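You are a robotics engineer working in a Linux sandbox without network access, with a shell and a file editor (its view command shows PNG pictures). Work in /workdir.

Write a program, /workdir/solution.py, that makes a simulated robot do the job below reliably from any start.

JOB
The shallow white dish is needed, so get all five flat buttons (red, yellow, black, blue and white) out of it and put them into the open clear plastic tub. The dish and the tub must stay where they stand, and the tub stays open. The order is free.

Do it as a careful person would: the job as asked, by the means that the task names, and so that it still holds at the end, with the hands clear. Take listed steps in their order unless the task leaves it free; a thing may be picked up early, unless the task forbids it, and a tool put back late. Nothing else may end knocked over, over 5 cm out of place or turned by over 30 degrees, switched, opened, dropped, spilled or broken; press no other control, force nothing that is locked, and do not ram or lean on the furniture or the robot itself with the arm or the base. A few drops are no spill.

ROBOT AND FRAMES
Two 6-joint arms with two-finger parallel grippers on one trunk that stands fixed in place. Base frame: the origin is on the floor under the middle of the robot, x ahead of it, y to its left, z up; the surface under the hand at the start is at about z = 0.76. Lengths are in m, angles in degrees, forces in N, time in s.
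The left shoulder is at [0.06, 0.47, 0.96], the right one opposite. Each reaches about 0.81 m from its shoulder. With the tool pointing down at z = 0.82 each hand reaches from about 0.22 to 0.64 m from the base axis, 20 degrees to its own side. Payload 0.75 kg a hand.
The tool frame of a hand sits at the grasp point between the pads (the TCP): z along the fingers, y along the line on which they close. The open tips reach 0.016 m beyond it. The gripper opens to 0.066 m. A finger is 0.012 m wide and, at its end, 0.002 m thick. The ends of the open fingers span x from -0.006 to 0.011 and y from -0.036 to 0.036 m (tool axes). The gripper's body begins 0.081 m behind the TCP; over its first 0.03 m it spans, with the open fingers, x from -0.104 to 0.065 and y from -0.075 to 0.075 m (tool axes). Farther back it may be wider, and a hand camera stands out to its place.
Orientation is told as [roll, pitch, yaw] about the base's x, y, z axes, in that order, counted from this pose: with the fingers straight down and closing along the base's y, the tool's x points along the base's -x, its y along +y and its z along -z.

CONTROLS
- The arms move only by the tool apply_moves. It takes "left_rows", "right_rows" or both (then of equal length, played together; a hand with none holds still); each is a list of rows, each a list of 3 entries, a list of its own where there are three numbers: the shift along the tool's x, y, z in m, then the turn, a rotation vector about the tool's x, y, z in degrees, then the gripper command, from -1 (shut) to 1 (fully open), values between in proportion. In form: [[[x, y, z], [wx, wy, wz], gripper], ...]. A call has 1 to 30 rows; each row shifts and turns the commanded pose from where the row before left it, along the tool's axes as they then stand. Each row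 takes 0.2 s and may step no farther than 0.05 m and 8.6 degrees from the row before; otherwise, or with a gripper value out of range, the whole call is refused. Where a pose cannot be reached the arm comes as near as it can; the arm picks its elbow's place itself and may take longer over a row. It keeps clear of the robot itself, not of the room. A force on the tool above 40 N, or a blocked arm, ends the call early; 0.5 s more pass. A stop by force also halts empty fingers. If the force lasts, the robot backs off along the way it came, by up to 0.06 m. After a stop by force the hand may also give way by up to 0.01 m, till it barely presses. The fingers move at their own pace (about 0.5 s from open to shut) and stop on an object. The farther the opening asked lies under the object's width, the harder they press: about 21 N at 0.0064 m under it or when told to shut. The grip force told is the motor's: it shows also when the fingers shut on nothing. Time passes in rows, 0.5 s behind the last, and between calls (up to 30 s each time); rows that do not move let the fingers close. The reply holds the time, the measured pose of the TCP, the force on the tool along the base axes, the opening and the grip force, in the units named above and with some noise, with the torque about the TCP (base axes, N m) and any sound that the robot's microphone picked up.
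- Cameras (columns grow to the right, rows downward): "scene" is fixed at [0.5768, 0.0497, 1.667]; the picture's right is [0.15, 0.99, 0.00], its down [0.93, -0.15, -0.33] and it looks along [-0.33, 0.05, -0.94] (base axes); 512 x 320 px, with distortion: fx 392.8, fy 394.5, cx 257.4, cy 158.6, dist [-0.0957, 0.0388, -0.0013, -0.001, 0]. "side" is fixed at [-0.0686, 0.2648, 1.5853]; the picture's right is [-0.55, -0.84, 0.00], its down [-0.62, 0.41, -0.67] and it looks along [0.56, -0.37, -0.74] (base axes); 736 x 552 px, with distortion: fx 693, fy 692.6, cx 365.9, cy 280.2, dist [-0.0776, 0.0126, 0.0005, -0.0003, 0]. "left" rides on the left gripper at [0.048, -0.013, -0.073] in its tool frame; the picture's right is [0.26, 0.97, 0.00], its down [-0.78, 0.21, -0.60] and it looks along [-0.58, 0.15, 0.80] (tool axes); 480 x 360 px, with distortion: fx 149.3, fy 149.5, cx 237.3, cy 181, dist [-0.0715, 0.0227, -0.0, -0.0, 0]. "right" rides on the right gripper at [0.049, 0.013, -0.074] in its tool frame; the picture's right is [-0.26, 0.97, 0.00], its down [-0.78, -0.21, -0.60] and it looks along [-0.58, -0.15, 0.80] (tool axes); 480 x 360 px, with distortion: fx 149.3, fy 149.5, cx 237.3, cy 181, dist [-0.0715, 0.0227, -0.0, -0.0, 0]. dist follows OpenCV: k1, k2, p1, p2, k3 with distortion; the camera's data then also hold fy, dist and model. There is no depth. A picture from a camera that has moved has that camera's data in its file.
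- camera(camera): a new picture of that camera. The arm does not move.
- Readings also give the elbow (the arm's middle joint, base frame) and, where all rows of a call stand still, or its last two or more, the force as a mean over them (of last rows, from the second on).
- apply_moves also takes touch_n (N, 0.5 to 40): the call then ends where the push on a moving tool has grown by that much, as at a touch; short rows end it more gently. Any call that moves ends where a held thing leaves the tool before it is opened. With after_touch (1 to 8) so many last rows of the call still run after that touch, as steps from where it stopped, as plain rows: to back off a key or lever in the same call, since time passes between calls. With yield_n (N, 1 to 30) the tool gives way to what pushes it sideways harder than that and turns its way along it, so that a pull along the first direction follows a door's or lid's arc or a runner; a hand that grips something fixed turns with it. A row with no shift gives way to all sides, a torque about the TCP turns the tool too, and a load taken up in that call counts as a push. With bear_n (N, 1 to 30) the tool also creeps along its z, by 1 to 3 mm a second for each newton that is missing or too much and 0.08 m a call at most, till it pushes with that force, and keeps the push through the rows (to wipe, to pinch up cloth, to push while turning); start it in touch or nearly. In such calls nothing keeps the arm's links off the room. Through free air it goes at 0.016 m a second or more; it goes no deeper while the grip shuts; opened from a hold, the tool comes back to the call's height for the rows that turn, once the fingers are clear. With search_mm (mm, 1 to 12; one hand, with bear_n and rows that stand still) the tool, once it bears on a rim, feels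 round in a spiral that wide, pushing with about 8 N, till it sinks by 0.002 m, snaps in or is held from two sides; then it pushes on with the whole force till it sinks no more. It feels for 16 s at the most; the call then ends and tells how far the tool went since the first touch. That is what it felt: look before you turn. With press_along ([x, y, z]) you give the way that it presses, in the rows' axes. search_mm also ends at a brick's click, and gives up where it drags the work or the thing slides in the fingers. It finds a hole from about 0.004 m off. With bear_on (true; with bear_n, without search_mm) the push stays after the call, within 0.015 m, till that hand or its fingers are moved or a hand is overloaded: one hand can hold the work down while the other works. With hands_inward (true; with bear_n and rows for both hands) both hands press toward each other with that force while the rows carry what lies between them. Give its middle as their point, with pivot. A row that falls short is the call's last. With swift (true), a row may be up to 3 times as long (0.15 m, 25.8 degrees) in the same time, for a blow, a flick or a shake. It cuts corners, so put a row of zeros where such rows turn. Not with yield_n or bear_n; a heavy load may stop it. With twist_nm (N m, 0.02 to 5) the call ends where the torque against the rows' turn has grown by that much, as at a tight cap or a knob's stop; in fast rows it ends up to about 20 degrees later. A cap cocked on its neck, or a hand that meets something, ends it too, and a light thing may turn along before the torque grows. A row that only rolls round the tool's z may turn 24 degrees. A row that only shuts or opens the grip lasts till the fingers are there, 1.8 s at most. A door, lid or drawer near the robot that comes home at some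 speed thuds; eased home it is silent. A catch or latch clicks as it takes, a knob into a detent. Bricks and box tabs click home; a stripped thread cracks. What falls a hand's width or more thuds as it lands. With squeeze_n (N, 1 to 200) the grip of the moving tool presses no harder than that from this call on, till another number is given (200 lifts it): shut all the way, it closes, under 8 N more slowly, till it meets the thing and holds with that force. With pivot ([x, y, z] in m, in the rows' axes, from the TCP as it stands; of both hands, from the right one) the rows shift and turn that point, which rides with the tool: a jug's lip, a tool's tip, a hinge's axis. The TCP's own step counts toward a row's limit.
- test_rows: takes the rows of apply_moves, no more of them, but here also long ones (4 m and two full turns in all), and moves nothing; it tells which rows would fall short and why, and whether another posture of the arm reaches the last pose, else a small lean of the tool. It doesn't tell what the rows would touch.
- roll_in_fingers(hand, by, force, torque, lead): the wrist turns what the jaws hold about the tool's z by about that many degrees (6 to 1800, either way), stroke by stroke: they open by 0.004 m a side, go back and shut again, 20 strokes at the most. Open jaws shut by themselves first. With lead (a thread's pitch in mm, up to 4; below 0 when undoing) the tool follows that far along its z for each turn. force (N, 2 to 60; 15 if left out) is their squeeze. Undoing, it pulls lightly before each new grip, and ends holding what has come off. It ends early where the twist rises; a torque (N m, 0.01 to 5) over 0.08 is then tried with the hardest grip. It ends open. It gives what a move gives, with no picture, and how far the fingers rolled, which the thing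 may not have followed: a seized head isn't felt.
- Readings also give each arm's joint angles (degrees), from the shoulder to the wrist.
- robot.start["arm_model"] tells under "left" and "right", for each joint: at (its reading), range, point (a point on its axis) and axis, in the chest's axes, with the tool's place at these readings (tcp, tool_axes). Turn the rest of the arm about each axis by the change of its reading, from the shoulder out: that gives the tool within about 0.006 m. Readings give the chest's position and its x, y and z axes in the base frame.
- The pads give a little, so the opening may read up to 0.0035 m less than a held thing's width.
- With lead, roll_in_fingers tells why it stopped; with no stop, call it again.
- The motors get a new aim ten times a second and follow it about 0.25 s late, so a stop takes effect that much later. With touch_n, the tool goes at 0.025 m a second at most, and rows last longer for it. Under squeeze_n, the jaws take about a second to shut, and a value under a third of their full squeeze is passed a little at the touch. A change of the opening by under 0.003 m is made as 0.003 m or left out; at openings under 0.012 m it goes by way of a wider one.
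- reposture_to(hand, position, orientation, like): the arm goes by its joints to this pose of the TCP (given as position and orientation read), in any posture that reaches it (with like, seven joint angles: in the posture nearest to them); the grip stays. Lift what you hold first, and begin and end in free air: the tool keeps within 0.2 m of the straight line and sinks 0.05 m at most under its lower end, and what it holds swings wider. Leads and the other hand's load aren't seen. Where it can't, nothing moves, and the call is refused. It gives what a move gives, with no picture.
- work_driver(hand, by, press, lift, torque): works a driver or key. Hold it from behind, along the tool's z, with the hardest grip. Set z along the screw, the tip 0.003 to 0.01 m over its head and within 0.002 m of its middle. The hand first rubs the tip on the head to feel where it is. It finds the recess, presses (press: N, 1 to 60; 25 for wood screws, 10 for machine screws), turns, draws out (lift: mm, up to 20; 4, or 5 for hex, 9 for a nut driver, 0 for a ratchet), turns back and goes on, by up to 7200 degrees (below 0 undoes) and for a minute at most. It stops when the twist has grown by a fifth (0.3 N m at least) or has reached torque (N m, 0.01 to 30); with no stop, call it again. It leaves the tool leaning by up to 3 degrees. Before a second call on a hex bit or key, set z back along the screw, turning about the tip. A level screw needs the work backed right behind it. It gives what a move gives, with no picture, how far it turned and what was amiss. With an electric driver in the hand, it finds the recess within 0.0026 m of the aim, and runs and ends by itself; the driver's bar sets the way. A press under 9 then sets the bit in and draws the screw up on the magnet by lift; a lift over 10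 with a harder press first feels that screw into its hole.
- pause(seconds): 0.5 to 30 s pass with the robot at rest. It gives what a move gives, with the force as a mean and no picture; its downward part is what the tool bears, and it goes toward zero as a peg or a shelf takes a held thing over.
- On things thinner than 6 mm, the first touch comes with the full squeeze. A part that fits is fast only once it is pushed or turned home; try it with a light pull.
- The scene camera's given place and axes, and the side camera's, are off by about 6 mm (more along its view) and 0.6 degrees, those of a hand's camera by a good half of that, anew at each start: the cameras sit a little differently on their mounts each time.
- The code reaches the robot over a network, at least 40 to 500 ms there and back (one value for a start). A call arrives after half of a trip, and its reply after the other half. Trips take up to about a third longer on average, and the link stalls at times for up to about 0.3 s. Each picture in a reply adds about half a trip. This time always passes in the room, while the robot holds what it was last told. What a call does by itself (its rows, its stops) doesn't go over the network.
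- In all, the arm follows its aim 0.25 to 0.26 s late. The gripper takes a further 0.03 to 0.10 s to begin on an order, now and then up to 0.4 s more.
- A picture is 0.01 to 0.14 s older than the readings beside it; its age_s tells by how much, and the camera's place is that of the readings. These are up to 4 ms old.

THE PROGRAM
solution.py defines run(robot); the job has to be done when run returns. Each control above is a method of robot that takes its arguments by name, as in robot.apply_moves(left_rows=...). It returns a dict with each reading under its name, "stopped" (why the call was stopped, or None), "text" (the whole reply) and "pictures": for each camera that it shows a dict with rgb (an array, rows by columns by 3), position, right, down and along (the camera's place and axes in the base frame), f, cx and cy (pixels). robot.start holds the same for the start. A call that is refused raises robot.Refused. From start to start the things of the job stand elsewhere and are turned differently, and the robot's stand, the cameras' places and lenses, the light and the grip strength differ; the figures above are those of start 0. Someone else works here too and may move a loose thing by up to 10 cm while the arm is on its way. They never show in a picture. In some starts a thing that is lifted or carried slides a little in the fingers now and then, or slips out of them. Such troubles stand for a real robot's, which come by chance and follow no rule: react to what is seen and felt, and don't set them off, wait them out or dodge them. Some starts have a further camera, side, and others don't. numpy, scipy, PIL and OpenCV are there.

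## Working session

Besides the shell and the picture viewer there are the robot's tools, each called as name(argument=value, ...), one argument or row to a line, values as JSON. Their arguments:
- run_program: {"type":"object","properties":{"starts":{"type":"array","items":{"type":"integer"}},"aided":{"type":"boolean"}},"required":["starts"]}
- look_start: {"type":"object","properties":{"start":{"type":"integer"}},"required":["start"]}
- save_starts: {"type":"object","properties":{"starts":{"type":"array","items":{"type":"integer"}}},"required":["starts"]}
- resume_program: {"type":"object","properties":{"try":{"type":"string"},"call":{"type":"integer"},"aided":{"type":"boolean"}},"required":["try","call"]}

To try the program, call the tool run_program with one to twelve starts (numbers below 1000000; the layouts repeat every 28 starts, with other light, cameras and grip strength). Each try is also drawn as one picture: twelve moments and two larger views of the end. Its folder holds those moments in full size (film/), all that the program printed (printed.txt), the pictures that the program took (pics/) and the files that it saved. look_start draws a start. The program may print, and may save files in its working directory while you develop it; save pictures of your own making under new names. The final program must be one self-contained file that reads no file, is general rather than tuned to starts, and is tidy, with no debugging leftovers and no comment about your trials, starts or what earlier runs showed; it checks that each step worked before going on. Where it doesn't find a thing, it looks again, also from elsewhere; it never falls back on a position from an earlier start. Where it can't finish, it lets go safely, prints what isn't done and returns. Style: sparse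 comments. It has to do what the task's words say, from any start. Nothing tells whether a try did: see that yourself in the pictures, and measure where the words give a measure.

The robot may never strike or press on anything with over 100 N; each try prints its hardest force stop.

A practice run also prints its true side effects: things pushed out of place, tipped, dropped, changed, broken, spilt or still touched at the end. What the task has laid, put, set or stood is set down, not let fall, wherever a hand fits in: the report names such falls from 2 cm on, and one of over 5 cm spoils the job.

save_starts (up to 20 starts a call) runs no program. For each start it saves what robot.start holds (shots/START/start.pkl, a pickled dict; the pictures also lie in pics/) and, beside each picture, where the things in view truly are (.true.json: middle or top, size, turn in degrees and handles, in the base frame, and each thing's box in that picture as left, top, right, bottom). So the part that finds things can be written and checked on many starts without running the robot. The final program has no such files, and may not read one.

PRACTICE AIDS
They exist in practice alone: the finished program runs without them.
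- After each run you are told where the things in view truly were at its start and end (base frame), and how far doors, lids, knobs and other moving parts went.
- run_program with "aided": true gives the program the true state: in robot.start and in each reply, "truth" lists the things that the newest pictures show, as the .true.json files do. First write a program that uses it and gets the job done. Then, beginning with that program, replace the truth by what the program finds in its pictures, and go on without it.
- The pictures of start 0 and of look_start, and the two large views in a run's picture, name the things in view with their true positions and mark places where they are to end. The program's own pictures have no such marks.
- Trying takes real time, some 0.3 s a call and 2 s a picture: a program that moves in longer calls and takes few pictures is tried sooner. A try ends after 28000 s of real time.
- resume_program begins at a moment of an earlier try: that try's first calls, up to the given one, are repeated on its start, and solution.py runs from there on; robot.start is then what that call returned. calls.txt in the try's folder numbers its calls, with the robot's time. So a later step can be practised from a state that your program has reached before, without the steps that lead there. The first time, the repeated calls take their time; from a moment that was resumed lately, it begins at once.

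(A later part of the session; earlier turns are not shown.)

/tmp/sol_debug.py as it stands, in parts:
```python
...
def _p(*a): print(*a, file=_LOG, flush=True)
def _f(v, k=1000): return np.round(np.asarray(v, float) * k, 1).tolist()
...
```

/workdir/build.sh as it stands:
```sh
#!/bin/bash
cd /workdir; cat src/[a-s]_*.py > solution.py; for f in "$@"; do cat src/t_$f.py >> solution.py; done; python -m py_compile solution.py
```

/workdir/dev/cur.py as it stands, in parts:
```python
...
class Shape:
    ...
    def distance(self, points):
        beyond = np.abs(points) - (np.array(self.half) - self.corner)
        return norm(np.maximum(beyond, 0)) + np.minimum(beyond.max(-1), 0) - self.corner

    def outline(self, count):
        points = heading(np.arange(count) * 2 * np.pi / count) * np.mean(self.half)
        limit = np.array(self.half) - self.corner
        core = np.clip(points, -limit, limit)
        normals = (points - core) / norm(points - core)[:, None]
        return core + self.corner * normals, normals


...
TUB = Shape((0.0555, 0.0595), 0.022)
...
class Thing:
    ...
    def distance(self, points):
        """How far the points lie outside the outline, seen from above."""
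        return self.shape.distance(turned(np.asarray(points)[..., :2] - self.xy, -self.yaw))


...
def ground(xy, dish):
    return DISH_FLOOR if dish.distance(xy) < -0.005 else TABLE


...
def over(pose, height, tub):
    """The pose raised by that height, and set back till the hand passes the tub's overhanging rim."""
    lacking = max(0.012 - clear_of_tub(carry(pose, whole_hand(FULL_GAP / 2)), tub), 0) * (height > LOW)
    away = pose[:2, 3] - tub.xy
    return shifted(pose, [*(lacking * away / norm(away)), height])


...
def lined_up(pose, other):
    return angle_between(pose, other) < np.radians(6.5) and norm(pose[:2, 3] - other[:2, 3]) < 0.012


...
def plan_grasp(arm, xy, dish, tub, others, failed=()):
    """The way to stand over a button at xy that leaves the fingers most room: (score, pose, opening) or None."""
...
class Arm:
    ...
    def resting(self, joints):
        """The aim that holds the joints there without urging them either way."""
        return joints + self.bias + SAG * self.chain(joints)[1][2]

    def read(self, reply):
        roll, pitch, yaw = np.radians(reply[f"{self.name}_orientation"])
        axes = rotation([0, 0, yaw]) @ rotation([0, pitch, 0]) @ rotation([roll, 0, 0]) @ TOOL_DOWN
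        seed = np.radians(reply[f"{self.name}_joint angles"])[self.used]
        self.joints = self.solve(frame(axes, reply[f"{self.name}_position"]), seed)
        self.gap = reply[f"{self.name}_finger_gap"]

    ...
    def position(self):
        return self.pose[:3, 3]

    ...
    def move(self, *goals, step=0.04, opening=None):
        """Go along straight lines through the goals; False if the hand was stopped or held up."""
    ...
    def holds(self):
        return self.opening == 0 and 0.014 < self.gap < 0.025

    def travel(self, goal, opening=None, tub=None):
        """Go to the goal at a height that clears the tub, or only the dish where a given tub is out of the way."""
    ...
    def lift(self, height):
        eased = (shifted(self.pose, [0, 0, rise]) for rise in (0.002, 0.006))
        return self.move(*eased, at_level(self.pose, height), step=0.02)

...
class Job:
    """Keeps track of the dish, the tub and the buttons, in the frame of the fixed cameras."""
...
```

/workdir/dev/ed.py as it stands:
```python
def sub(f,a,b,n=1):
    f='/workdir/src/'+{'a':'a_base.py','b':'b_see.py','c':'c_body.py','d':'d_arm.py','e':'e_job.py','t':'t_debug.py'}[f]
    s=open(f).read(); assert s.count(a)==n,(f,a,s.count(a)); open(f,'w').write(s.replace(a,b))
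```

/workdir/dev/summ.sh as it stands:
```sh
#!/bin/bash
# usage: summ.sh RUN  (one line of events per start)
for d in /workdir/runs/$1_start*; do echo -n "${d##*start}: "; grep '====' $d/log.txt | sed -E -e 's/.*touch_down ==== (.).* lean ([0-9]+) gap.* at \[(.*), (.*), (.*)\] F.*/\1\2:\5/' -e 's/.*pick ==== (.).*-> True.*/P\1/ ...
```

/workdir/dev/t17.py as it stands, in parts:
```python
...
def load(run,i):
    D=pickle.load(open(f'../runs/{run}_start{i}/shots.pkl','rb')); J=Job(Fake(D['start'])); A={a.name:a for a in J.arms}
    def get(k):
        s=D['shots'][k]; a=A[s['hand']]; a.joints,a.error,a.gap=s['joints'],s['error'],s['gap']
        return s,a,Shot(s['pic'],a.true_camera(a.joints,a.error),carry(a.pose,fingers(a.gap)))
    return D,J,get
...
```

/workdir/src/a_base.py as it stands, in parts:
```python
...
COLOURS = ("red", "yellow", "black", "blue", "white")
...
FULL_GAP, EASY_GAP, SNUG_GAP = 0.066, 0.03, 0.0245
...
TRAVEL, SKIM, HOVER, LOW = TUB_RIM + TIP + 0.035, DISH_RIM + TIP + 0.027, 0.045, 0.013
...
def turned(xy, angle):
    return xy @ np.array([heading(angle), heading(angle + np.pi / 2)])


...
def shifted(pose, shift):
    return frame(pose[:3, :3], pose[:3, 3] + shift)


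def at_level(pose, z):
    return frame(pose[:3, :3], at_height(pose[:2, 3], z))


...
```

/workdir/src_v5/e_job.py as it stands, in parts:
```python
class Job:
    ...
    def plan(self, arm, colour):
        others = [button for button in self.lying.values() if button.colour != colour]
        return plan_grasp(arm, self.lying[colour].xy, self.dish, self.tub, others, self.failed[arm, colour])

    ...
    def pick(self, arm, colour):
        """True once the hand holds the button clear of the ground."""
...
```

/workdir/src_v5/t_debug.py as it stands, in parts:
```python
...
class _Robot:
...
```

```bash
cd /workdir/dev; cat > e8.py <<'E'
from ed import sub
sub('d','''    def lift(self, height):
        eased = (shifted(self.pose, [0, 0, rise]) for rise in (0.002, 0.006))
        return self.move(*eased, at_level(self.pose, height), step=0.02)
''','''    def lift(self, goal):
        eased = (shifted(self.pose, [0, 0, rise]) for rise in (0.002, 0.006))
        return self.move(*eased, goal, step=0.02)
''')
sub('e','''    def line_up(self, arm, colour):
''','''    def withdraw(self, arm):
        if arm.position[2] < SKIM - 0.015:
            arm.lift(over(arm.pose, SKIM - arm.position[2], self.tub))

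    def line_up(self, arm, colour):
''')
sub('e','''        height, unseen = None, 0
''','''        height, unseen = 0, 0
''')
sub('e','''            aimed, xy = lined_up(arm.pose, pose), self.lying[colour].xy
''','''            aimed, xy = lined_up(arm.pose, over(pose, height, self.tub)), self.lying[colour].xy
''')
sub('e','''            if height is None:
                height = TRAVEL - pose[2, 3]
            else:
                height = LOW if aimed and height <= HOVER else HOVER
            if not arm.travel(shifted(pose, [0, 0, height]), opening, self.tub):
                return None
''','''            if aimed and height in (HOVER, LOW):
                height = LOW
                arrived = arm.move(over(pose, height, self.tub), step=0.02, opening=opening)
            else:
                height = HOVER if height else TRAVEL - pose[2, 3]
                self.withdraw(arm)
                arrived = arm.travel(over(pose, height, self.tub), opening, self.tub)
            if not arrived:
                return None
''')
sub('e','''    def pick(self, arm, colour):
        """True once the hand holds the button clear of the ground."""
        pose = self.line_up(arm, colour)
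        if pose is None:
            return False
''','''    def pick(self, arm, colour):
        """True once the hand holds the button clear of the ground."""
        pose = self.line_up(arm, colour)
        if pose is None:
            self.withdraw(arm)
            return False
''')
sub('e','''            arm.lift(SKIM)
''','''            self.withdraw(arm)
''',3)
sub('e','''        arm.lift(SKIM)
''','''        self.withdraw(arm)
''')
sub('e','''        arm.lift(TRAVEL)
''','''        arm.lift(at_level(arm.pose, TRAVEL))
''')
sub('e','''not arm.travel(shifted(plan[1], [0, 0, LOW]), tub=self.tub)''','''not arm.travel(over(plan[1], HOVER, self.tub), tub=self.tub)''')
E
python e8.py; cd ..; diff src_v5/e_job.py src/e_job.py; grep -n '' runs/028_start182/calls.txt | sed -n 318,330p; grep -n '====' runs/028_start182/log.txt | tail -22 | cut -c1-220
```

```text
193a194,197
>     def withdraw(self, arm):
>         if arm.position[2] < SKIM - 0.015:
>             arm.lift(over(arm.pose, SKIM - arm.position[2], self.tub))
> 
196c200
<         height, unseen = None, 0
---
>         height, unseen = 0, 0
202c206
<             aimed, xy = lined_up(arm.pose, pose), self.lying[colour].xy
---
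>             aimed, xy = lined_up(arm.pose, over(pose, height, self.tub)), self.lying[colour].xy
205,206c209,211
<             if height is None:
<                 height = TRAVEL - pose[2, 3]
---
>             if aimed and height in (HOVER, LOW):
>                 height = LOW
>                 arrived = arm.move(over(pose, height, self.tub), step=0.02, opening=opening)
208,209c213,216
<                 height = LOW if aimed and height <= HOVER else HOVER
<             if not arm.travel(shifted(pose, [0, 0, height]), opening, self.tub):
---
>                 height = HOVER if height else TRAVEL - pose[2, 3]
>                 self.withdraw(arm)
>                 arrived = arm.travel(over(pose, height, self.tub), opening, self.tub)
>             if not arrived:
232a240
>             self.withdraw(arm)
238c246
<             arm.lift(SKIM)
---
>             self.withdraw(arm)
243c251
<             arm.lift(SKIM)
---
>             self.withdraw(arm)
248c256
<             arm.lift(SKIM)
---
>             self.withdraw(arm)
279c287
<         arm.lift(TRAVEL)
---
>         arm.lift(at_level(arm.pose, TRAVEL))
303c311
<         if plan is None or not arm.travel(shifted(plan[1], [0, 0, LOW]), tub=self.tub):
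---
>         if plan is None or not arm.travel(over(plan[1], HOVER, self.tub), tub=self.tub):
308c316
<         arm.lift(SKIM)
---
>         self.withdraw(arm)
318:318 566.6 s apply_moves
319:319 570.8 s apply_moves
320:320 571.0 s camera
321:321 574.3 s apply_moves
322:322 575.7 s apply_moves
323:323 578.4 s apply_moves
324:324 578.7 s camera
325:325 582.2 s apply_moves
326:326 582.5 s camera
262:[330 c186] set_down ==== left (array([0.304, 0.03 ]),) -> None tub [419.5, -75.4] 0.83 0.993 done ['red'] lying ['black', 'blue', 'white', 'yellow'] holds False
286:[364 c205] touch_down ==== True lean 5 gap 24 at [0.9, -0.7, -0.5] F [-11.0, -19.7, 4.6]
290:[368 c207] pick ==== right ('yellow',) -> True tub [419.6, -74.8] 0.82 0.983 done ['red'] lying ['black', 'blue', 'white'] holds True
291:[371 c208] move r to [423.8, -59.3, 927.0] yaw 75 lean 0 err [-0.8, 0.2, -0.1] rot [0.5, 0.3, 0.4] gap 0.0 F [-0.5, -1.2, -0.4] ==== FAIL stopped in row 10 (right hand): the held thing left the tool; the comm
292:[371 c208] deliver ==== right () -> None tub [419.6, -74.8] 0.82 0.983 done ['red'] lying ['black', 'blue', 'white'] holds False
304:[388 c219] search ==== lying [('black', [455.9, 143.5]), ('white', [445.9, 168.6]), ('blue', [364.0, -27.7])] done ['red', 'yellow']
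329:[418 c237] touch_down ==== True lean 0 gap 24 at [1.7, -1.0, -0.0] F [-5.3, 4.4, 4.6]
333:[422 c239] pick ==== left ('black',) -> True tub [419.5, -75.4] 0.76 0.989 done ['red', 'yellow'] lying ['blue', 'white'] holds True
342:[438 c247] touch_down ==== True lean 0 gap 20 at [0.3, 0.6, 1.5] F [1.8, -4.9, 8.6]
345:[441 c250] ==== TRUE button dish [434.0, 141.0, 772.0] -90.0 0
348:[441 c250] set_down ==== left (array([0.302, 0.032]),) -> None tub [419.5, -75.4] 0.76 0.989 done ['red', 'yellow'] lying ['black', 'blue', 'white'] holds False
369:[471 c265] touch_down ==== True lean 5 gap 24 at [0.2, -0.7, -0.2] F [2.2, 2.9, 7.4]
371:[475 c267] move r to [308.1, 33.2, 825.0] yaw 142 lean 6 err [-1.8, -2.4, -7.9] rot [-0.7, 0.4, 0.4] gap 20.3 F [0.0, -0.9, -8.3] ==== FAIL 
373:[475 c267] pick ==== right ('black',) -> True tub [419.6, -74.8] 0.82 0.983 done ['red', 'yellow'] lying ['blue', 'white'] holds True
382:[487 c273] deliver ==== right () -> None tub [419.6, -75.5] 0.85 0.990 done ['black', 'red', 'yellow'] lying ['blue', 'white'] holds False
404:[514 c289] touch_down ==== True lean 0 gap 24 at [0.4, -1.5, 0.1] F [-7.8, 5.3, 4.2]
408:[518 c291] pick ==== left ('white',) -> True tub [419.6, -74.6] 0.82 0.983 done ['black', 'red', 'yellow'] lying ['blue'] holds True
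417:[531 c299] touch_down ==== True lean 0 gap 20 at [-0.8, 1.0, -0.0] F [-2.1, 3.8, 7.7]
422:[535 c302] set_down ==== left (array([0.302, 0.032]),) -> None tub [419.6, -74.6] 0.82 0.983 done ['black', 'red', 'yellow'] lying ['blue', 'white'] holds False
442:[563 c316] touch_down ==== True lean 0 gap 24 at [0.2, -1.2, -0.1] F [-10.9, -20.5, 3.5]
446:[567 c318] pick ==== right ('white',) -> True tub [419.6, -74.6] 0.82 0.983 done ['black', 'red', 'yellow'] lying ['blue'] holds True
455:[578 c324] deliver ==== right () -> None tub [419.6, -75.3] 0.88 0.991 done ['black', 'red', 'white', 'yellow'] lying ['blue'] holds False
```

```bash
cd /workdir; diff src_v5/e_job.py src/e_job.py | wc -l; diff src_v5/c_body.py src/c_body.py; tail -5 runs/028_start182/log.txt | cut -c1-220; ls runs/028_start182
```

```text
54
32,34c32,42
< def clear_of_tub(points, tub):
<     """How far the points stay from the tub on a straight way down."""
<     return np.maximum(tub.distance(points), points[..., 2] - TUB_RIM).min(-1)
---
> def clear_of_tub(points, tub, taper=0.0):
>     """How far the points stay from the tub on a straight way down or, given its taper, where they are."""
>     above = points[..., 2] - TUB_RIM
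>     return np.maximum(tub.distance(points) - taper * above, above).min(-1)
> 
> 
> def over(pose, height, tub):
>     """The pose raised by that height, and set back till the hand passes the tub's overhanging rim."""
>     lacking = max(0.012 - clear_of_tub(carry(pose, whole_hand(FULL_GAP / 2)), tub), 0) * (height > LOW)
>     away = pose[:2, 3] - tub.xy
>     return shifted(pose, [*(lacking * away / norm(away)), height])
59c67
<     stances = [(lean, -0.007 * lean) for lean in np.radians(np.arange(-30, 31, 5))] + [(0, -0.003), (0, 0.003)]
---
>     stances = [(lean, -0.007 * lean) for lean in np.radians(np.arange(-35, 36, 5))] + [(0, -0.003), (0, 0.003)]
75c83,84
<     by_tub = clear_of_tub(hands, tub)
---
>     by_tub = clear_of_tub(hands, tub, TUB_TAPER)
>     costs += 450 * np.maximum(0.006 - by_tub, 0)
82,83c91
<         room += [clear_of_dish(np.hstack([ends, placed(trials, shanks(opening))]), dish) / 0.005,
<                  by_tub / 0.02, by_robot / 0.015]
---
>         room += [clear_of_dish(placed(trials, whole_hand(opening)), dish) / 0.005, by_tub / 0.02, by_robot / 0.015]
85,86c93
<         scores = (room.min(0) + 0.3 * room.mean(0) - costs - 100 * (by_tub < 0.006)
<                   + 0.15 * (begun and opening == arm.opening))
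---
>         scores = room.min(0) + 0.3 * room.mean(0) - costs + 0.15 * (begun and opening == arm.opening)
[578 c324] shot 57
[578 c324] look blue[364.5, -27.6]0.94
[578 c324] deliver ==== right () -> None tub [419.6, -75.3] 0.88 0.991 done ['black', 'red', 'white', 'yellow'] lying ['blue'] holds False
[582 c325] move r to [280.0, -400.0, 1000.0] yaw 0 lean 0 err [-0.1, 1.5, 1.2] rot [1.2, -0.5, 0.4] gap 30.4 F [11.3, 3.7, 2.0]  
[582 c326] survey True dish [435.3, 145.0] tub [419.4, -74.7] 0.81 cpu 76 wall 1028
calls.txt
film
film.png
log.txt
pics
printed.txt
shots.pkl
solution.py
```

```bash
cd /workdir/dev; python - <<'E'
from ed import sub
sub('c','    costs += 450 * np.maximum(0.006 - by_tub, 0)\n','    costs = np.array(costs) + 450 * np.maximum(0.006 - by_tub, 0)\n')
E
cd ..; cat > src/t_top.py <<'E'


def run(robot):
    old = pickle.load(open("/workdir/runs/028_start182/shots.pkl", "rb"))["start"]
    proxy = _Robot(robot); proxy.start = old
    job = Job(proxy)
    for arm in job.arms:
        arm.read(robot.start); arm.aim = arm.resting(arm.joints); arm.opening = EASY_GAP
    job.done = set(COLOURS) - {"blue"}
    try:
        job.run()
    finally:
        pickle.dump(dict(start=old, shots=_SHOTS), open("shots.pkl", "wb"))
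E
./build.sh debug top
```

```text
(no output)
```

resume_program(
  try="028_start182",
  call=325,
  aided=true,
)

```text
start 182: the program ran to its end; ended at 668 s after 50 calls; force stops 0; side effects: none; picture: runs/029_start182/film.png
truly, at the start (base frame, m): button middle [0.43, 0.127, 0.766], turned -90.0 degrees; plastic tub middle [0.416, -0.081, 0.818], turned 164.0 degrees; button middle [0.408, 0.143, 0.766], turned -90.0 degrees; button middle [0.452, 0.143, 0.766], turned -90.0 degrees; button middle [0.416, 0.169, 0.766], turned -90.0 degrees; button middle [0.444, 0.169, 0.766], turned -90.0 degrees; button dish middle [0.43, 0.15, 0.772], turned -90.0 degrees; threaded needle middle [0.541, -0.003, 0.76], turned -9.0 degrees; sewing thread middle [0.585, -0.168, 0.76]
truly, at the end (base frame, m): button middle [0.411, -0.057, 0.766], turned 153.0 degrees; plastic tub middle [0.416, -0.081, 0.818], turned 164.0 degrees; button middle [0.411, -0.103, 0.766], turned -157.0 degrees; button middle [0.424, -0.066, 0.768], turned 59.0 degrees; button middle [0.417, -0.082, 0.769], turned 156.0 degrees; button middle [0.44, -0.08, 0.768], turned 139.0 degrees; button dish middle [0.435, 0.14, 0.772], turned -91.0 degrees; wrist strap middle [0.576, -0.33, 0.762]; charging cable plug middle [0.625, -0.348, 0.763], turned -54.0 degrees; power bank middle [0.661, -0.415, 0.772], turned -101.0 degrees
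All buttons are in the tub.
```

```bash
cd /workdir; cut -c1-200 runs/029_start182/log.txt | grep -v ' play ' | sed -n 1,90p
```

```text
[0 c0] ==== TRUE plastic tub [416.0, -81.0, 818.0] 164.0 0
[0 c0] ==== TRUE button dish [435.0, 140.0, 772.0] -91.0 0
[0 c1] survey True dish [435.3, 145.1] tub [419.4, -74.7] 0.82 cpu 2 wall 1084
[0 c2] search ==== lying [('blue', [365.2, -28.2])] done ['black', 'red', 'white', 'yellow']
[588 c3] move r to [365.2, -28.2, 927.0] yaw 55 lean 0 err [1.1, -3.6, -0.9] rot [-0.9, -0.3, -0.3] gap 30.4 F [-13.7, -19.3, -4.2]  
[588 c4] shot 0
[588 c4] look blue[352.5, -34.1]0.98
[591 c5] move r to [340.5, -11.1, 927.0] yaw -4 lean 0 err [0.2, 0.9, 0.4] rot [0.3, -0.1, -0.3] gap 30.4 F [-11.0, -18.9, -3.8]  
[591 c6] shot 1
[591 c6] look blue[351.8, -32.9]0.97
[596 c7] move r to [389.9, -45.2, 927.0] yaw 115 lean 0 err [0.2, -0.6, 1.1] rot [-0.1, -0.0, 0.2] gap 30.4 F [-10.1, -13.6, -0.7]  
[596 c8] shot 2
[596 c8] look blue[354.0, -32.5]0.89
[600 c9] move r to [365.2, -28.2, 927.0] yaw 55 lean 0 err [-1.3, -0.9, -2.9] rot [-0.1, 0.2, -0.2] gap 30.4 F [13.8, 20.1, 1.3]  
[600 c10] shot 3
[600 c10] look blue[352.9, -33.9]0.98
[600 c10] calibrate r n3 j [0.0, 0.1, -0.0, -0.4, -1.2, 0.5] s [0.0, 0.0, -0.7, -1.8, 0.7, 0.4] [-0.0, -0.1, -0.0] rms 0.22
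[604 c11] move r to [280.0, -400.0, 1000.0] yaw 0 lean 0 err [0.3, 1.2, 6.3] rot [0.9, -0.7, -0.0] gap 30.4 F [10.0, 4.5, 3.1]  
[604 c12] survey True dish [435.3, 145.1] tub [419.4, -74.7] 0.8 cpu 4 wall 1127
[604 c12] calibrate r n3 j [0.0, 0.1, -0.0, -0.4, -1.2, 0.5] s [5.0, 5.1, -0.7, -1.8, 0.7, 0.4] [-0.0, -0.1, -0.0] rms 0.22
[604 c12] calibrate ==== right ('blue', np.float64(0.0)) -> True tub [419.4, -74.7] 0.80 0.983 done ['black', 'red', 'white', 'yellow'] lying ['blue'] holds False
[609 c13] move r to [355.1, -15.5, 927.0] yaw -15 lean 30 err [-0.4, -0.6, -4.9] rot [-0.7, -0.1, 0.1] gap 34.4 F [-7.1, -18.0, -1.0]  
[609 c14] shot 4
[609 c14] calibrate r n4 j [-0.0, 0.0, -0.0, -2.6, -0.2, 1.9] s [-1.8, 16.2, -0.5, -1.4, 0.5, 0.7] [-0.0, -0.0, 0.0] rms 0.24
[609 c14] look blue[365.4, -24.5]0.97
[612 c15] move r to [348.3, -3.9, 927.0] yaw -45 lean 30 err [0.1, 1.3, -1.6] rot [2.3, -2.0, 0.0] gap 34.4 F [2.0, 4.6, 4.0]  
[614 c16] move r to [348.3, -3.9, 823.1] yaw -45 lean 30 err [-0.7, -5.2, -4.7] rot [-0.7, 0.4, -0.2] gap 34.4 F [-7.1, -16.3, 3.1]  
[614 c17] shot 5
[614 c17] look 
[620 c19] move r to [280.0, -400.0, 1000.0] yaw 0 lean 0 err [2.0, 1.9, 7.6] rot [1.0, -1.0, 0.1] gap 34.4 F [9.0, 3.8, 0.4]  
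[620 c20] survey True dish [435.3, 145.1] tub [419.4, -74.7] 0.82 cpu 6 wall 1156
[620 c20] check_tub ==== NOTUB
[620 c20] pick ==== right ('blue',) -> False tub [419.4, -74.7] 0.82 0.984 done ['black', 'red', 'white', 'yellow'] lying ['blue'] holds False
[620 c21] survey True dish [435.4, 145.0] tub [419.4, -74.7] 0.82 cpu 7 wall 1159
[626 c22] move r to [356.0, -17.1, 927.0] yaw -22 lean 30 err [-1.6, 1.5, -0.5] rot [0.0, -0.4, 0.1] gap 34.4 F [-7.0, -19.5, -2.5]  
[626 c23] shot 6
[626 c23] calibrate r n5 j [-0.0, 0.1, -0.0, -2.6, -0.2, 1.9] s [-1.6, 15.8, -0.6, -1.5, 0.5, 1.0] [-0.0, -0.1, 0.0] rms 0.21
[626 c23] look blue[365.8, -24.2]0.97
[630 c24] move r to [355.9, -15.5, 823.1] yaw -22 lean 30 err [1.0, -1.5, -1.5] rot [-0.2, -0.3, 0.0] gap 34.4 F [0.1, 2.4, 4.0]  
[630 c25] shot 7
[630 c25] calibrate r n6 j [-0.0, 0.2, 0.1, -3.1, -0.1, 1.6] s [-2.5, 17.0, -1.4, -1.8, 0.2, 1.1] [0.0, -0.1, 0.0] rms 0.16
[630 c25] look blue[366.9, -26.3]0.88
[630 c26] check_tub past the arm [419.4, -74.7] 0.75 0.984 
[632 c27] move r to [364.4, -25.3, 791.1] yaw -22 lean 30 err [0.6, -0.7, 0.3] rot [-0.3, 0.2, -0.0] gap 34.4 F [0.1, 2.3, 5.1]  
[632 c28] shot 8
[632 c28] calibrate r n7 j [0.0, 0.1, 0.0, -3.1, -0.1, 1.7] s [-2.7, 16.8, -1.4, -1.8, 0.4, 1.1] [0.0, -0.1, 0.0] rms 0.27
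[632 c28] look blue[366.1, -26.0]0.84
[635 c29] move r to [363.7, -24.9, 787.1] yaw -22 lean 30 err [1.3, -1.6, 0.2] rot [0.1, -0.1, -0.3] gap 34.4 F [2.0, 3.6, 5.3]  
[636 c30] move r to [363.7, -24.9, 787.1] yaw -22 lean 30 err [-0.1, 1.2, 0.0] rot [0.1, -0.2, -0.1] gap 34.4 F [-7.7, -16.9, 3.5]  
[637 c31] move r to [363.7, -24.9, 787.1] yaw -22 lean 30 err [-0.6, 0.5, -0.8] rot [-0.3, 0.1, 0.4] gap 34.4 F [4.6, 11.7, -2.6]  
[638 c32] move r to [363.1, -24.4, 782.6] yaw -22 lean 30 err [-0.9, -2.4, -2.3] rot [-0.3, 0.1, -0.4] gap 34.4 F [-2.1, -1.2, 5.2]  
[645 c38] touch_down ==== True lean 30 gap 34 at [-1.2, -1.9, -1.0] F [-6.9, -14.9, 6.7]
[646 c39] grip r gap 20.3 at [363.2, -26.2, 777.4] 31.4 F [-1.9, -3.5, 6.0] 
[648 c40] move r to [355.0, -18.1, 825.0] yaw -22 lean 30 err [-0.5, -0.4, -8.0] rot [-0.8, 0.2, 0.0] gap 20.3 F [0.7, -0.4, -8.1]  
[648 c40] calibrate r n7 j [0.0, 0.1, 0.0, -3.2, -0.2, 1.5] s [-4.3, 17.0, -1.1, -1.6, 0.3, 1.4] [0.1, -0.1, 0.0] rms 0.27
[648 c40] pick ==== right ('blue',) -> True tub [418.9, -81.0] 0.67 0.932 done ['black', 'red', 'white', 'yellow'] lying [] holds True
[651 c41] move r to [434.2, -85.7, 927.0] yaw -17 lean 0 err [-0.8, 2.6, 8.9] rot [1.2, -1.0, 0.3] gap 20.3 F [-16.2, -16.1, -4.3]  
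[651 c42] shot 9
[651 c42] check_tub from the hand [420.4, -73.6] 0.83 0.986 
[656 c43] move r to [424.9, -58.2, 927.0] yaw 74 lean 0 err [0.6, -0.7, 1.1] rot [-0.2, 0.3, -0.0] gap 20.3 F [-17.5, -19.5, -4.0]  
[656 c44] shot 10
[656 c44] check_tub from the hand [421.0, -72.8] 0.89 0.993 
[659 c45] move r to [424.9, -58.2, 801.0] yaw 74 lean 0 err [0.5, 0.5, 0.5] rot [0.2, -0.2, 0.2] gap 20.3 F [1.3, 2.0, 8.9]  
[661 c46] grip r gap 30.2 at [425.5, -57.6, 801.5] 0.1 F [6.8, 7.9, 9.8] 
[664 c47] move r to [425.5, -57.6, 927.0] yaw 74 lean 0 err [-1.1, -1.1, -8.1] rot [-0.6, 0.5, -0.2] gap 30.2 F [0.5, -1.1, -8.7]  
[664 c48] shot 11
[664 c48] look 
[664 c48] deliver ==== right () -> None tub [420.9, -72.8] 0.83 0.993 done ['black', 'blue', 'red', 'white', 'yellow'] lying [] holds False
[667 c49] move r to [280.0, -400.0, 1000.0] yaw 0 lean 0 err [0.5, 1.6, 5.5] rot [0.9, -0.7, 0.3] gap 30.2 F [12.3, 3.8, 2.5]  
[667 c50] survey True dish [435.3, 145.1] tub [419.5, -74.6] 0.83 cpu 11 wall 1258
```

View /workdir/runs/029_start182/film.png

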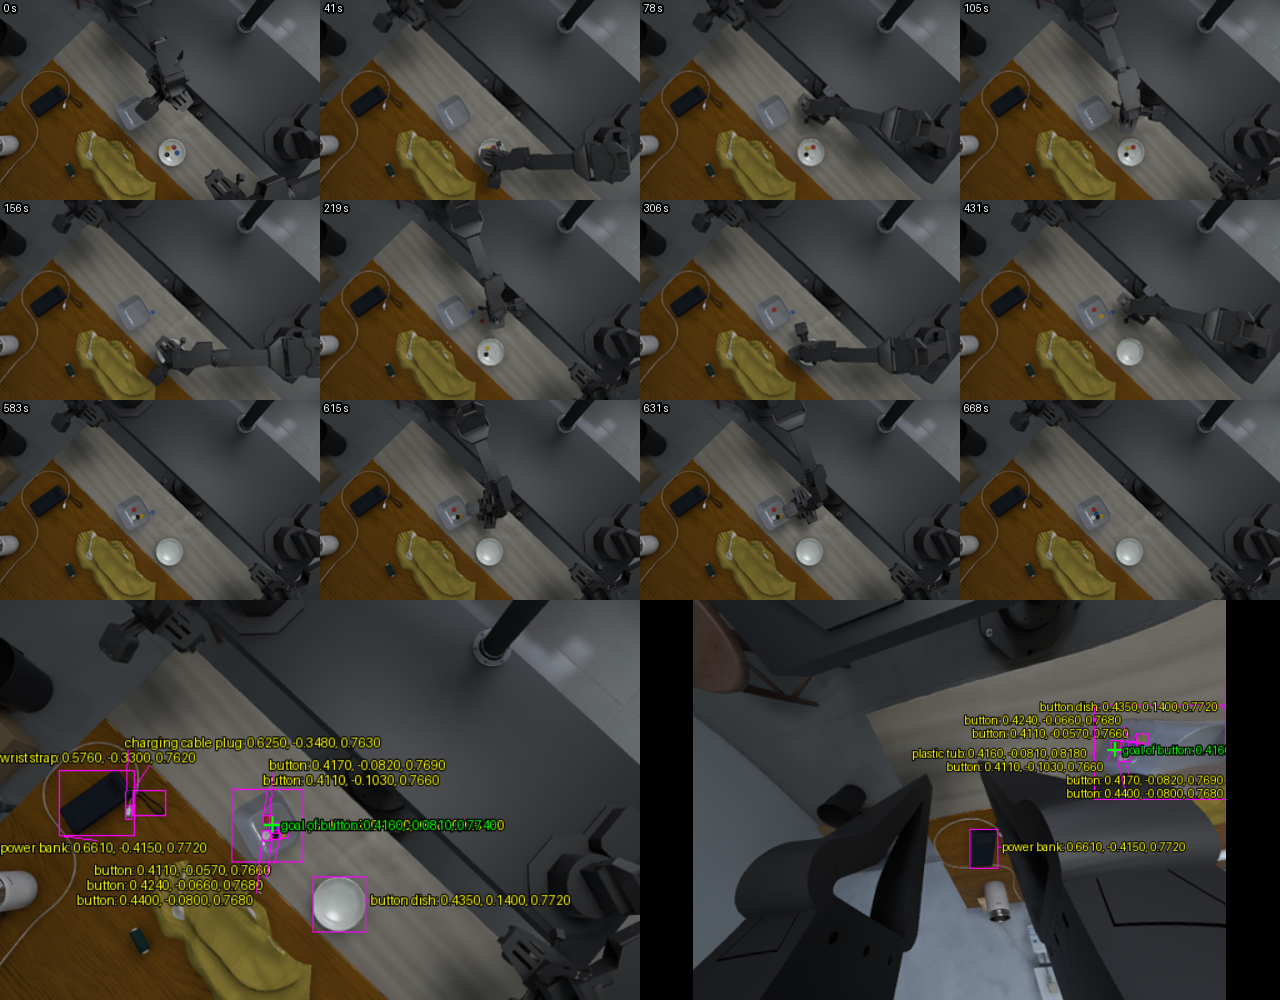

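```bash
cd /workdir; cat > src/t_top.py <<'E'


class FootJob(Job):
    planted = 0

    def delivers(self, arm):
        if arm.holds() and self.planted <= len(self.done) and self.planted < 2 and self.foot(arm) is not None:
            return False
        return Job.delivers(self, arm)

    def foot(self, arm):
        rng = np.random.default_rng(int(self.robot.start["left_position"][0] * 1e4) + self.planted)
        points, normals = TUB.outline(24)
        for k in rng.permutation(24)[:10]:
            xy = self.tub.xy + turned(points[k] + rng.uniform(0.001, 0.007) * normals[k], self.tub.yaw)
            if self.dish.distance(xy) > 0.02 and 0.27 < xy[0] < 0.5:
                plan = plan_grasp(arm, xy, self.dish, self.tub, self.lying.values())
                if plan and plan[0] > -3.5:
                    self.spot = xy
                    return xy
        return None

    def handover_spot(self):
        if getattr(self, "spot", None) is not None:
            xy, self.spot = self.spot, None
            self.planted += 1
            _p("==== PLANT", _f(xy), _f(self.tub.distance(xy)))
            return xy
        return Job.handover_spot(self)

    def step(self):
        return len(self.done) < 2 and Job.step(self)


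def run(robot):
    try:
        FootJob(_Robot(robot)).run()
    finally:
        pickle.dump(dict(start=robot.start, shots=_SHOTS), open("shots.pkl", "wb"))
E
./build.sh debug top
```

```text
(no output)
```

run_program(
  starts=[0,2,3,7,10,13,17,22],
  aided=true,
)

```text
start 0: the program ran to its end; ended at 176 s after 107 calls; force stops 0; side effects: none; picture: runs/030_start0/film.png
truly, at the start (base frame, m): button middle [0.43, 0.127, 0.766], turned -90.0 degrees; plastic tub middle [0.383, -0.044, 0.818], turned 152.0 degrees; button middle [0.408, 0.143, 0.766], turned -90.0 degrees; button middle [0.452, 0.143, 0.766], turned -90.0 degrees; button middle [0.416, 0.169, 0.766], turned -90.0 degrees; button middle [0.444, 0.169, 0.766], turned -90.0 degrees; button dish middle [0.43, 0.15, 0.772], turned -90.0 degrees; sewing thread middle [0.585, -0.168, 0.76]
truly, at the end (base frame, m): button middle [0.435, 0.118, 0.766], turned -90.0 degrees; plastic tub middle [0.385, -0.047, 0.818], turned 151.0 degrees; button middle [0.386, -0.046, 0.766], turned 76.0 degrees; button middle [0.457, 0.134, 0.766], turned -90.0 degrees; button middle [0.345, 0.007, 0.762], turned -153.0 degrees; button middle [0.397, -0.055, 0.768], turned 151.0 degrees; button dish middle [0.434, 0.142, 0.772], turned -90.0 degrees; wrist strap middle [0.576, -0.33, 0.762]; power bank middle [0.661, -0.415, 0.772], turned -101.0 degrees
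Not done: no yellow, black, blue button confirmed in the tub.

start 2: the program ran to its end; ended at 250 s after 142 calls; force stops 0; side effects: none; picture: runs/030_start2/film.png
truly, at the start (base frame, m): button middle [0.38, 0.077, 0.766], turned -90.0 degrees; plastic tub middle [0.368, -0.209, 0.818], turned 32.0 degrees; button middle [0.358, 0.093, 0.766], turned -90.0 degrees; button middle [0.402, 0.093, 0.766], turned -90.0 degrees; button middle [0.366, 0.119, 0.766], turned -90.0 degrees; button middle [0.394, 0.119, 0.766], turned -90.0 degrees; button dish middle [0.38, 0.1, 0.772], turned -90.0 degrees; sewing thread middle [0.535, -0.218, 0.76]
truly, at the end (base frame, m): button middle [0.365, -0.202, 0.769], turned 161.0 degrees; plastic tub middle [0.371, -0.216, 0.818], turned 31.0 degrees; button middle [0.368, -0.208, 0.766], turned 107.0 degrees; button middle [0.396, 0.091, 0.766], turned -90.0 degrees; button middle [0.361, 0.117, 0.766], turned -90.0 degrees; button middle [0.388, 0.117, 0.766], turned -90.0 degrees; wrist strap middle [0.526, -0.38, 0.762]; charging cable plug middle [0.575, -0.398, 0.763], turned -54.0 degrees; button dish middle [0.373, 0.098, 0.772], turned -90.0 degrees; sewing thread middle [0.535, -0.218, 0.76]; power bank middle [0.611, -0.465, 0.772], turned -101.0 degrees
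Not done: no black, blue, white button confirmed in the tub.

start 3: the program ran to its end; ended at 223 s after 135 calls; force stops 0; side effects: none; picture: runs/030_start3/film.png
truly, at the start (base frame, m): button middle [0.38, -0.023, 0.766], turned -90.0 degrees; plastic tub middle [0.318, -0.183, 0.818], turned -14.0 degrees; button middle [0.358, -0.007, 0.766], turned -90.0 degrees; button middle [0.402, -0.007, 0.766], turned -90.0 degrees; button middle [0.366, 0.019, 0.766], turned -90.0 degrees; button middle [0.394, 0.019, 0.766], turned -90.0 degrees; button dish middle [0.38, 0.0, 0.772], turned -90.0 degrees; threaded needle middle [0.49, -0.153, 0.76], turned -9.0 degrees; sewing thread middle [0.535, -0.318, 0.76]; pair of shorts middle [0.617, -0.096, 0.766], its own corners [[0.539, 0.037, 0.761], [0.525, 0.041, 0.761], [0.555, -0.321, 0.762], [0.505, -0.198, 0.762]], 56% lying open
truly, at the end (base frame, m): button middle [0.317, -0.168, 0.766], turned -80.0 degrees; plastic tub middle [0.311, -0.181, 0.818], turned -15.0 degrees; button middle [0.374, -0.194, 0.762], turned -29.0 degrees; button middle [0.362, -0.221, 0.762], turned -67.0 degrees; button middle [0.376, 0.023, 0.766], turned -89.0 degrees; button middle [0.316, -0.168, 0.769], turned -54.0 degrees; wrist strap middle [0.526, -0.48, 0.762]; sewing thread middle [0.535, -0.318, 0.76]; charging cable plug middle [0.575, -0.498, 0.763], turned -54.0 degrees; threaded needle middle [0.49, -0.153, 0.76], turned -9.0 degrees; power bank middle [0.611, -0.565, 0.772], turned -101.0 degrees; handwritten list middle [0.644, 0.427, 0.76], its own corners [[0.517, 0.441, 0.76], [0.588, 0.312, 0.76], [0.772, 0.412, 0.76], [0.701, 0.542, 0.76]], 100% lying open
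Not done: no red, black, blue button confirmed in the tub.

start 7: the program ran to its end; ended at 277 s after 172 calls; force stops 0; side effects: none; picture: runs/030_start7/film.png
truly, at the start (base frame, m): button middle [0.43, 0.127, 0.766], turned -90.0 degrees; plastic tub middle [0.305, -0.032, 0.818], turned 55.0 degrees; button middle [0.408, 0.143, 0.766], turned -90.0 degrees; button middle [0.452, 0.143, 0.766], turned -90.0 degrees; button middle [0.416, 0.169, 0.766], turned -90.0 degrees; button middle [0.444, 0.169, 0.766], turned -90.0 degrees; button dish middle [0.43, 0.15, 0.772], turned -90.0 degrees; threaded needle middle [0.541, -0.003, 0.76], turned -9.0 degrees; sewing thread middle [0.585, -0.168, 0.76]
truly, at the end (base frame, m): button middle [0.433, 0.126, 0.766], turned -92.0 degrees; plastic tub middle [0.307, -0.037, 0.818], turned 52.0 degrees; button middle [0.412, 0.143, 0.766], turned -92.0 degrees; button middle [0.274, 0.023, 0.762], turned -166.0 degrees; button middle [0.317, -0.045, 0.766], turned -54.0 degrees; button middle [0.303, -0.028, 0.766], turned -12.0 degrees; button dish middle [0.435, 0.149, 0.772], turned -92.0 degrees; wrist strap middle [0.576, -0.33, 0.762]; charging cable plug middle [0.625, -0.348, 0.763], turned -54.0 degrees; power bank middle [0.661, -0.415, 0.772], turned -101.0 degrees
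Move cut short: stopped in row 5 (left hand): the held thing left the tool.
Not done: no red, yellow, black button confirmed in the tub.

start 10: the program ran to its end; ended at 309 s after 206 calls; force stops 0; side effects: none; picture: runs/030_start10/film.png
truly, at the start (base frame, m): button middle [0.43, 0.027, 0.766], turned -90.0 degrees; plastic tub middle [0.412, -0.158, 0.818], turned -175.0 degrees; button middle [0.408, 0.043, 0.766], turned -90.0 degrees; button middle [0.452, 0.043, 0.766], turned -90.0 degrees; button middle [0.416, 0.069, 0.766], turned -90.0 degrees; button middle [0.444, 0.069, 0.766], turned -90.0 degrees; button dish middle [0.43, 0.05, 0.772], turned -90.0 degrees; threaded needle middle [0.541, -0.103, 0.76], turned -9.0 degrees
truly, at the end (base frame, m): button middle [0.411, -0.152, 0.766], turned -28.0 degrees; plastic tub middle [0.412, -0.165, 0.818], turned -175.0 degrees; button middle [0.389, -0.1, 0.762], turned -110.0 degrees; button middle [0.41, -0.157, 0.769], turned -140.0 degrees; button middle [0.413, 0.073, 0.766], turned -92.0 degrees; button middle [0.442, 0.072, 0.766], turned -90.0 degrees; wrist strap middle [0.576, -0.43, 0.762]; sewing thread middle [0.585, -0.268, 0.76]; charging cable plug middle [0.625, -0.448, 0.763], turned -54.0 degrees; button dish middle [0.426, 0.053, 0.772], turned -90.0 degrees
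Not done: no red, blue, white button confirmed in the tub.

start 13: the program ran to its end; ended at 211 s after 146 calls; force stops 0; side effects: none; picture: runs/030_start13/film.png
truly, at the start (base frame, m): button middle [0.43, 0.127, 0.766], turned -90.0 degrees; plastic tub middle [0.306, -0.101, 0.818], turned -71.0 degrees; button middle [0.408, 0.143, 0.766], turned -90.0 degrees; button middle [0.452, 0.143, 0.766], turned -90.0 degrees; button middle [0.416, 0.169, 0.766], turned -90.0 degrees; button middle [0.444, 0.169, 0.766], turned -90.0 degrees; button dish middle [0.43, 0.15, 0.772], turned -90.0 degrees; threaded needle middle [0.541, -0.003, 0.76], turned -9.0 degrees; sewing thread middle [0.585, -0.168, 0.76]
truly, at the end (base frame, m): button middle [0.292, -0.051, 0.762], turned -47.0 degrees; plastic tub middle [0.308, -0.108, 0.818], turned -73.0 degrees; button middle [0.307, -0.103, 0.766], turned -148.0 degrees; button middle [0.453, 0.139, 0.766], turned -91.0 degrees; button middle [0.298, -0.087, 0.768], turned 167.0 degrees; button middle [0.445, 0.166, 0.766], turned -91.0 degrees; button dish middle [0.431, 0.145, 0.772], turned -91.0 degrees; wrist strap middle [0.576, -0.33, 0.762]; charging cable plug middle [0.625, -0.348, 0.763], turned -54.0 degrees; power bank middle [0.661, -0.415, 0.772], turned -101.0 degrees
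Not done: no yellow, black, white button confirmed in the tub.

start 17: the program ran to its end; ended at 331 s after 214 calls; force stops 0; side effects: none; picture: runs/030_start17/film.png
truly, at the start (base frame, m): button middle [0.43, 0.127, 0.766], turned -90.0 degrees; plastic tub middle [0.399, -0.139, 0.818], turned 64.0 degrees; button middle [0.408, 0.143, 0.766], turned -90.0 degrees; button middle [0.452, 0.143, 0.766], turned -90.0 degrees; button middle [0.416, 0.169, 0.766], turned -90.0 degrees; button middle [0.444, 0.169, 0.766], turned -90.0 degrees; button dish middle [0.43, 0.15, 0.772], turned -90.0 degrees; sewing thread middle [0.585, -0.168, 0.76]
truly, at the end (base frame, m): button middle [0.413, -0.141, 0.769], turned -152.0 degrees; plastic tub middle [0.399, -0.139, 0.818], turned 64.0 degrees; button middle [0.413, -0.142, 0.766], turned 49.0 degrees; button middle [0.466, 0.133, 0.766], turned -90.0 degrees; button middle [0.336, -0.123, 0.762], turned -154.0 degrees; button middle [0.351, -0.093, 0.762], turned -17.0 degrees; wrist strap middle [0.576, -0.33, 0.762]; button dish middle [0.442, 0.141, 0.772], turned -90.0 degrees; charging cable plug middle [0.625, -0.348, 0.763], turned -54.0 degrees; power bank middle [0.661, -0.415, 0.772], turned -101.0 degrees
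Not done: no black, blue, white button confirmed in the tub.

start 22: the program ran to its end; ended at 293 s after 166 calls; force stops 0; side effects: none; picture: runs/030_start22/film.png
truly, at the start (base frame, m): button middle [0.38, 0.127, 0.766], turned -90.0 degrees; plastic tub middle [0.356, -0.131, 0.818], turned 60.0 degrees; button middle [0.358, 0.143, 0.766], turned -90.0 degrees; button middle [0.402, 0.143, 0.766], turned -90.0 degrees; button middle [0.366, 0.169, 0.766], turned -90.0 degrees; button middle [0.394, 0.169, 0.766], turned -90.0 degrees; button dish middle [0.38, 0.15, 0.772], turned -90.0 degrees; sewing thread middle [0.535, -0.168, 0.76]
truly, at the end (base frame, m): button middle [0.383, 0.126, 0.766], turned -89.0 degrees; plastic tub middle [0.356, -0.131, 0.818], turned 61.0 degrees; button middle [0.364, -0.138, 0.769], turned 67.0 degrees; button middle [0.405, 0.142, 0.766], turned -91.0 degrees; button middle [0.369, -0.136, 0.766], turned 27.0 degrees; button middle [0.398, 0.167, 0.766], turned -90.0 degrees; wrist strap middle [0.526, -0.33, 0.762]; button dish middle [0.384, 0.148, 0.772], turned -90.0 degrees; charging cable plug middle [0.575, -0.348, 0.763], turned -54.0 degrees; power bank middle [0.611, -0.415, 0.772], turned -101.0 degrees; sewing thread middle [0.535, -0.168, 0.76]
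Not done: no yellow, black, white button confirmed in the tub.
```

```bash
cd /workdir; dev/summ.sh 030 | sed -E 's/\[[0-9]+ c[0-9]+\] ==== //g; s/==== PLANT/PLANT/g' | cut -c1-1100
```

```text
0: tub(383,-44) dish(430,150) search cl T0:3.9 Pl PLANT [361.6, 20.5] 2.8 T30:0.0 tub(385,-46) dish(434,144) S T0:0.3 Pl dish(434,142) D T0:0.2 Pl PLANT [457.8, 9.5] 6.2 F30:4.1 NOSET D 
10: tub(412,-158) dish(430,50) search cl T0:-1.0 Pl PLANT [396.9, -96.2] 3.2 T30:0.8 tub(413,-162) S DISMISS-red NOCAL search T0:0.3 Pl T0:-0.2 dish(427,53) S cr T0:-1.1 Pr D T5:0.6 Pl PLANT [439.8, -96.5] 3.6 F35:3.0 NOSET tub(413,-165) T0:-0.1 S DISMISS-black MISSr-black search T10:0.1 Pr D 
13: tub(306,-101) dish(430,150) search cl T0:-2.4 Pl PLANT [302.4, -41.6] 2.6 T30:0.7 tub(307,-105) dish(432,147) S T0:-0.5 Pl dish(432,145) NODELIVER D T0:-0.2 Pl PLANT [277.7, -52.6] 4.3 T30:2.3 tub(308,-108) S T30:-1.0 Pl D 
17: tub(399,-139) dish(430,150) search cl T0:1.8 Pl PLANT [339.1, -125.9] 4.3 T30:1.6 dish(434,145) S T0:0.1 Pl T0:0.2 dish(435,143) S cr MISSr-red T25:-2.7 Pr D T0:0.0 Pl PLANT [351.1, -98.7] 5.4 T30:0.2 dish(437,143) S T0:0.0 Pl T0:0.4 dish(442,141) S T0:0.7 Pr D 
2: tub(368,-209) dish(380,100) search cl T0:-2.4 Pl PLANT [315.8, -153.7] 6.3 T30:0.6 dish(375,98) S cr T25:-0.6 Pr D T0:-0.0 Pl PLANT [354.9, -134.1] 3.3 T30:0.6 tub(371,-215) dish(373,98) S T30:0.0 Pr D 
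22: tub(356,-131) dish(380,150) search cl T0:3.8 Pl PLANT [316.2, -78.3] 3.3 F30:4.3 NOSET dish(383,146) T0:2.2 S cr T0:0.8 Pr D T0:0.9 Pl PLANT [350.2, -45.6] 6.9 F30:3.6 NOSET dish(384,148) T0:1.6 S T0:0.2 Pr D 
3: tub(318,-183) dish(380,0) search cr NOTUB MISSr-blue BLIND T0:-3.0 Pr PLANT [375.8, -207.5] 5.3 T30:1.1 tub(314,-182) dish(386,1) S BLIND T0:-0.4 Pr dish(388,1) D BLIND T0:-0.6 Pr PLANT [363.6, -233.8] 4.1 T30:1.0 tub(311,-181) dish(389,3) S BLIND T15:-0.1 Pr D 
7: tub(305,-32) dish(430,150) search DISMISS-white NOCAL search cl T0:0.1 Pl PLANT [381.2, -14.8] 3.5 T30:2.2 S T0:0.5 Pl dish(435,151) tub(305,-35) D T0:0.2 Pl PLANT [273.1, 26.8] 7.0 T30:0.9 tub(307,-37) dish(435,149) S T30:2.5 Pl SLIP D search cr T20:-1.5 Pr D 
```

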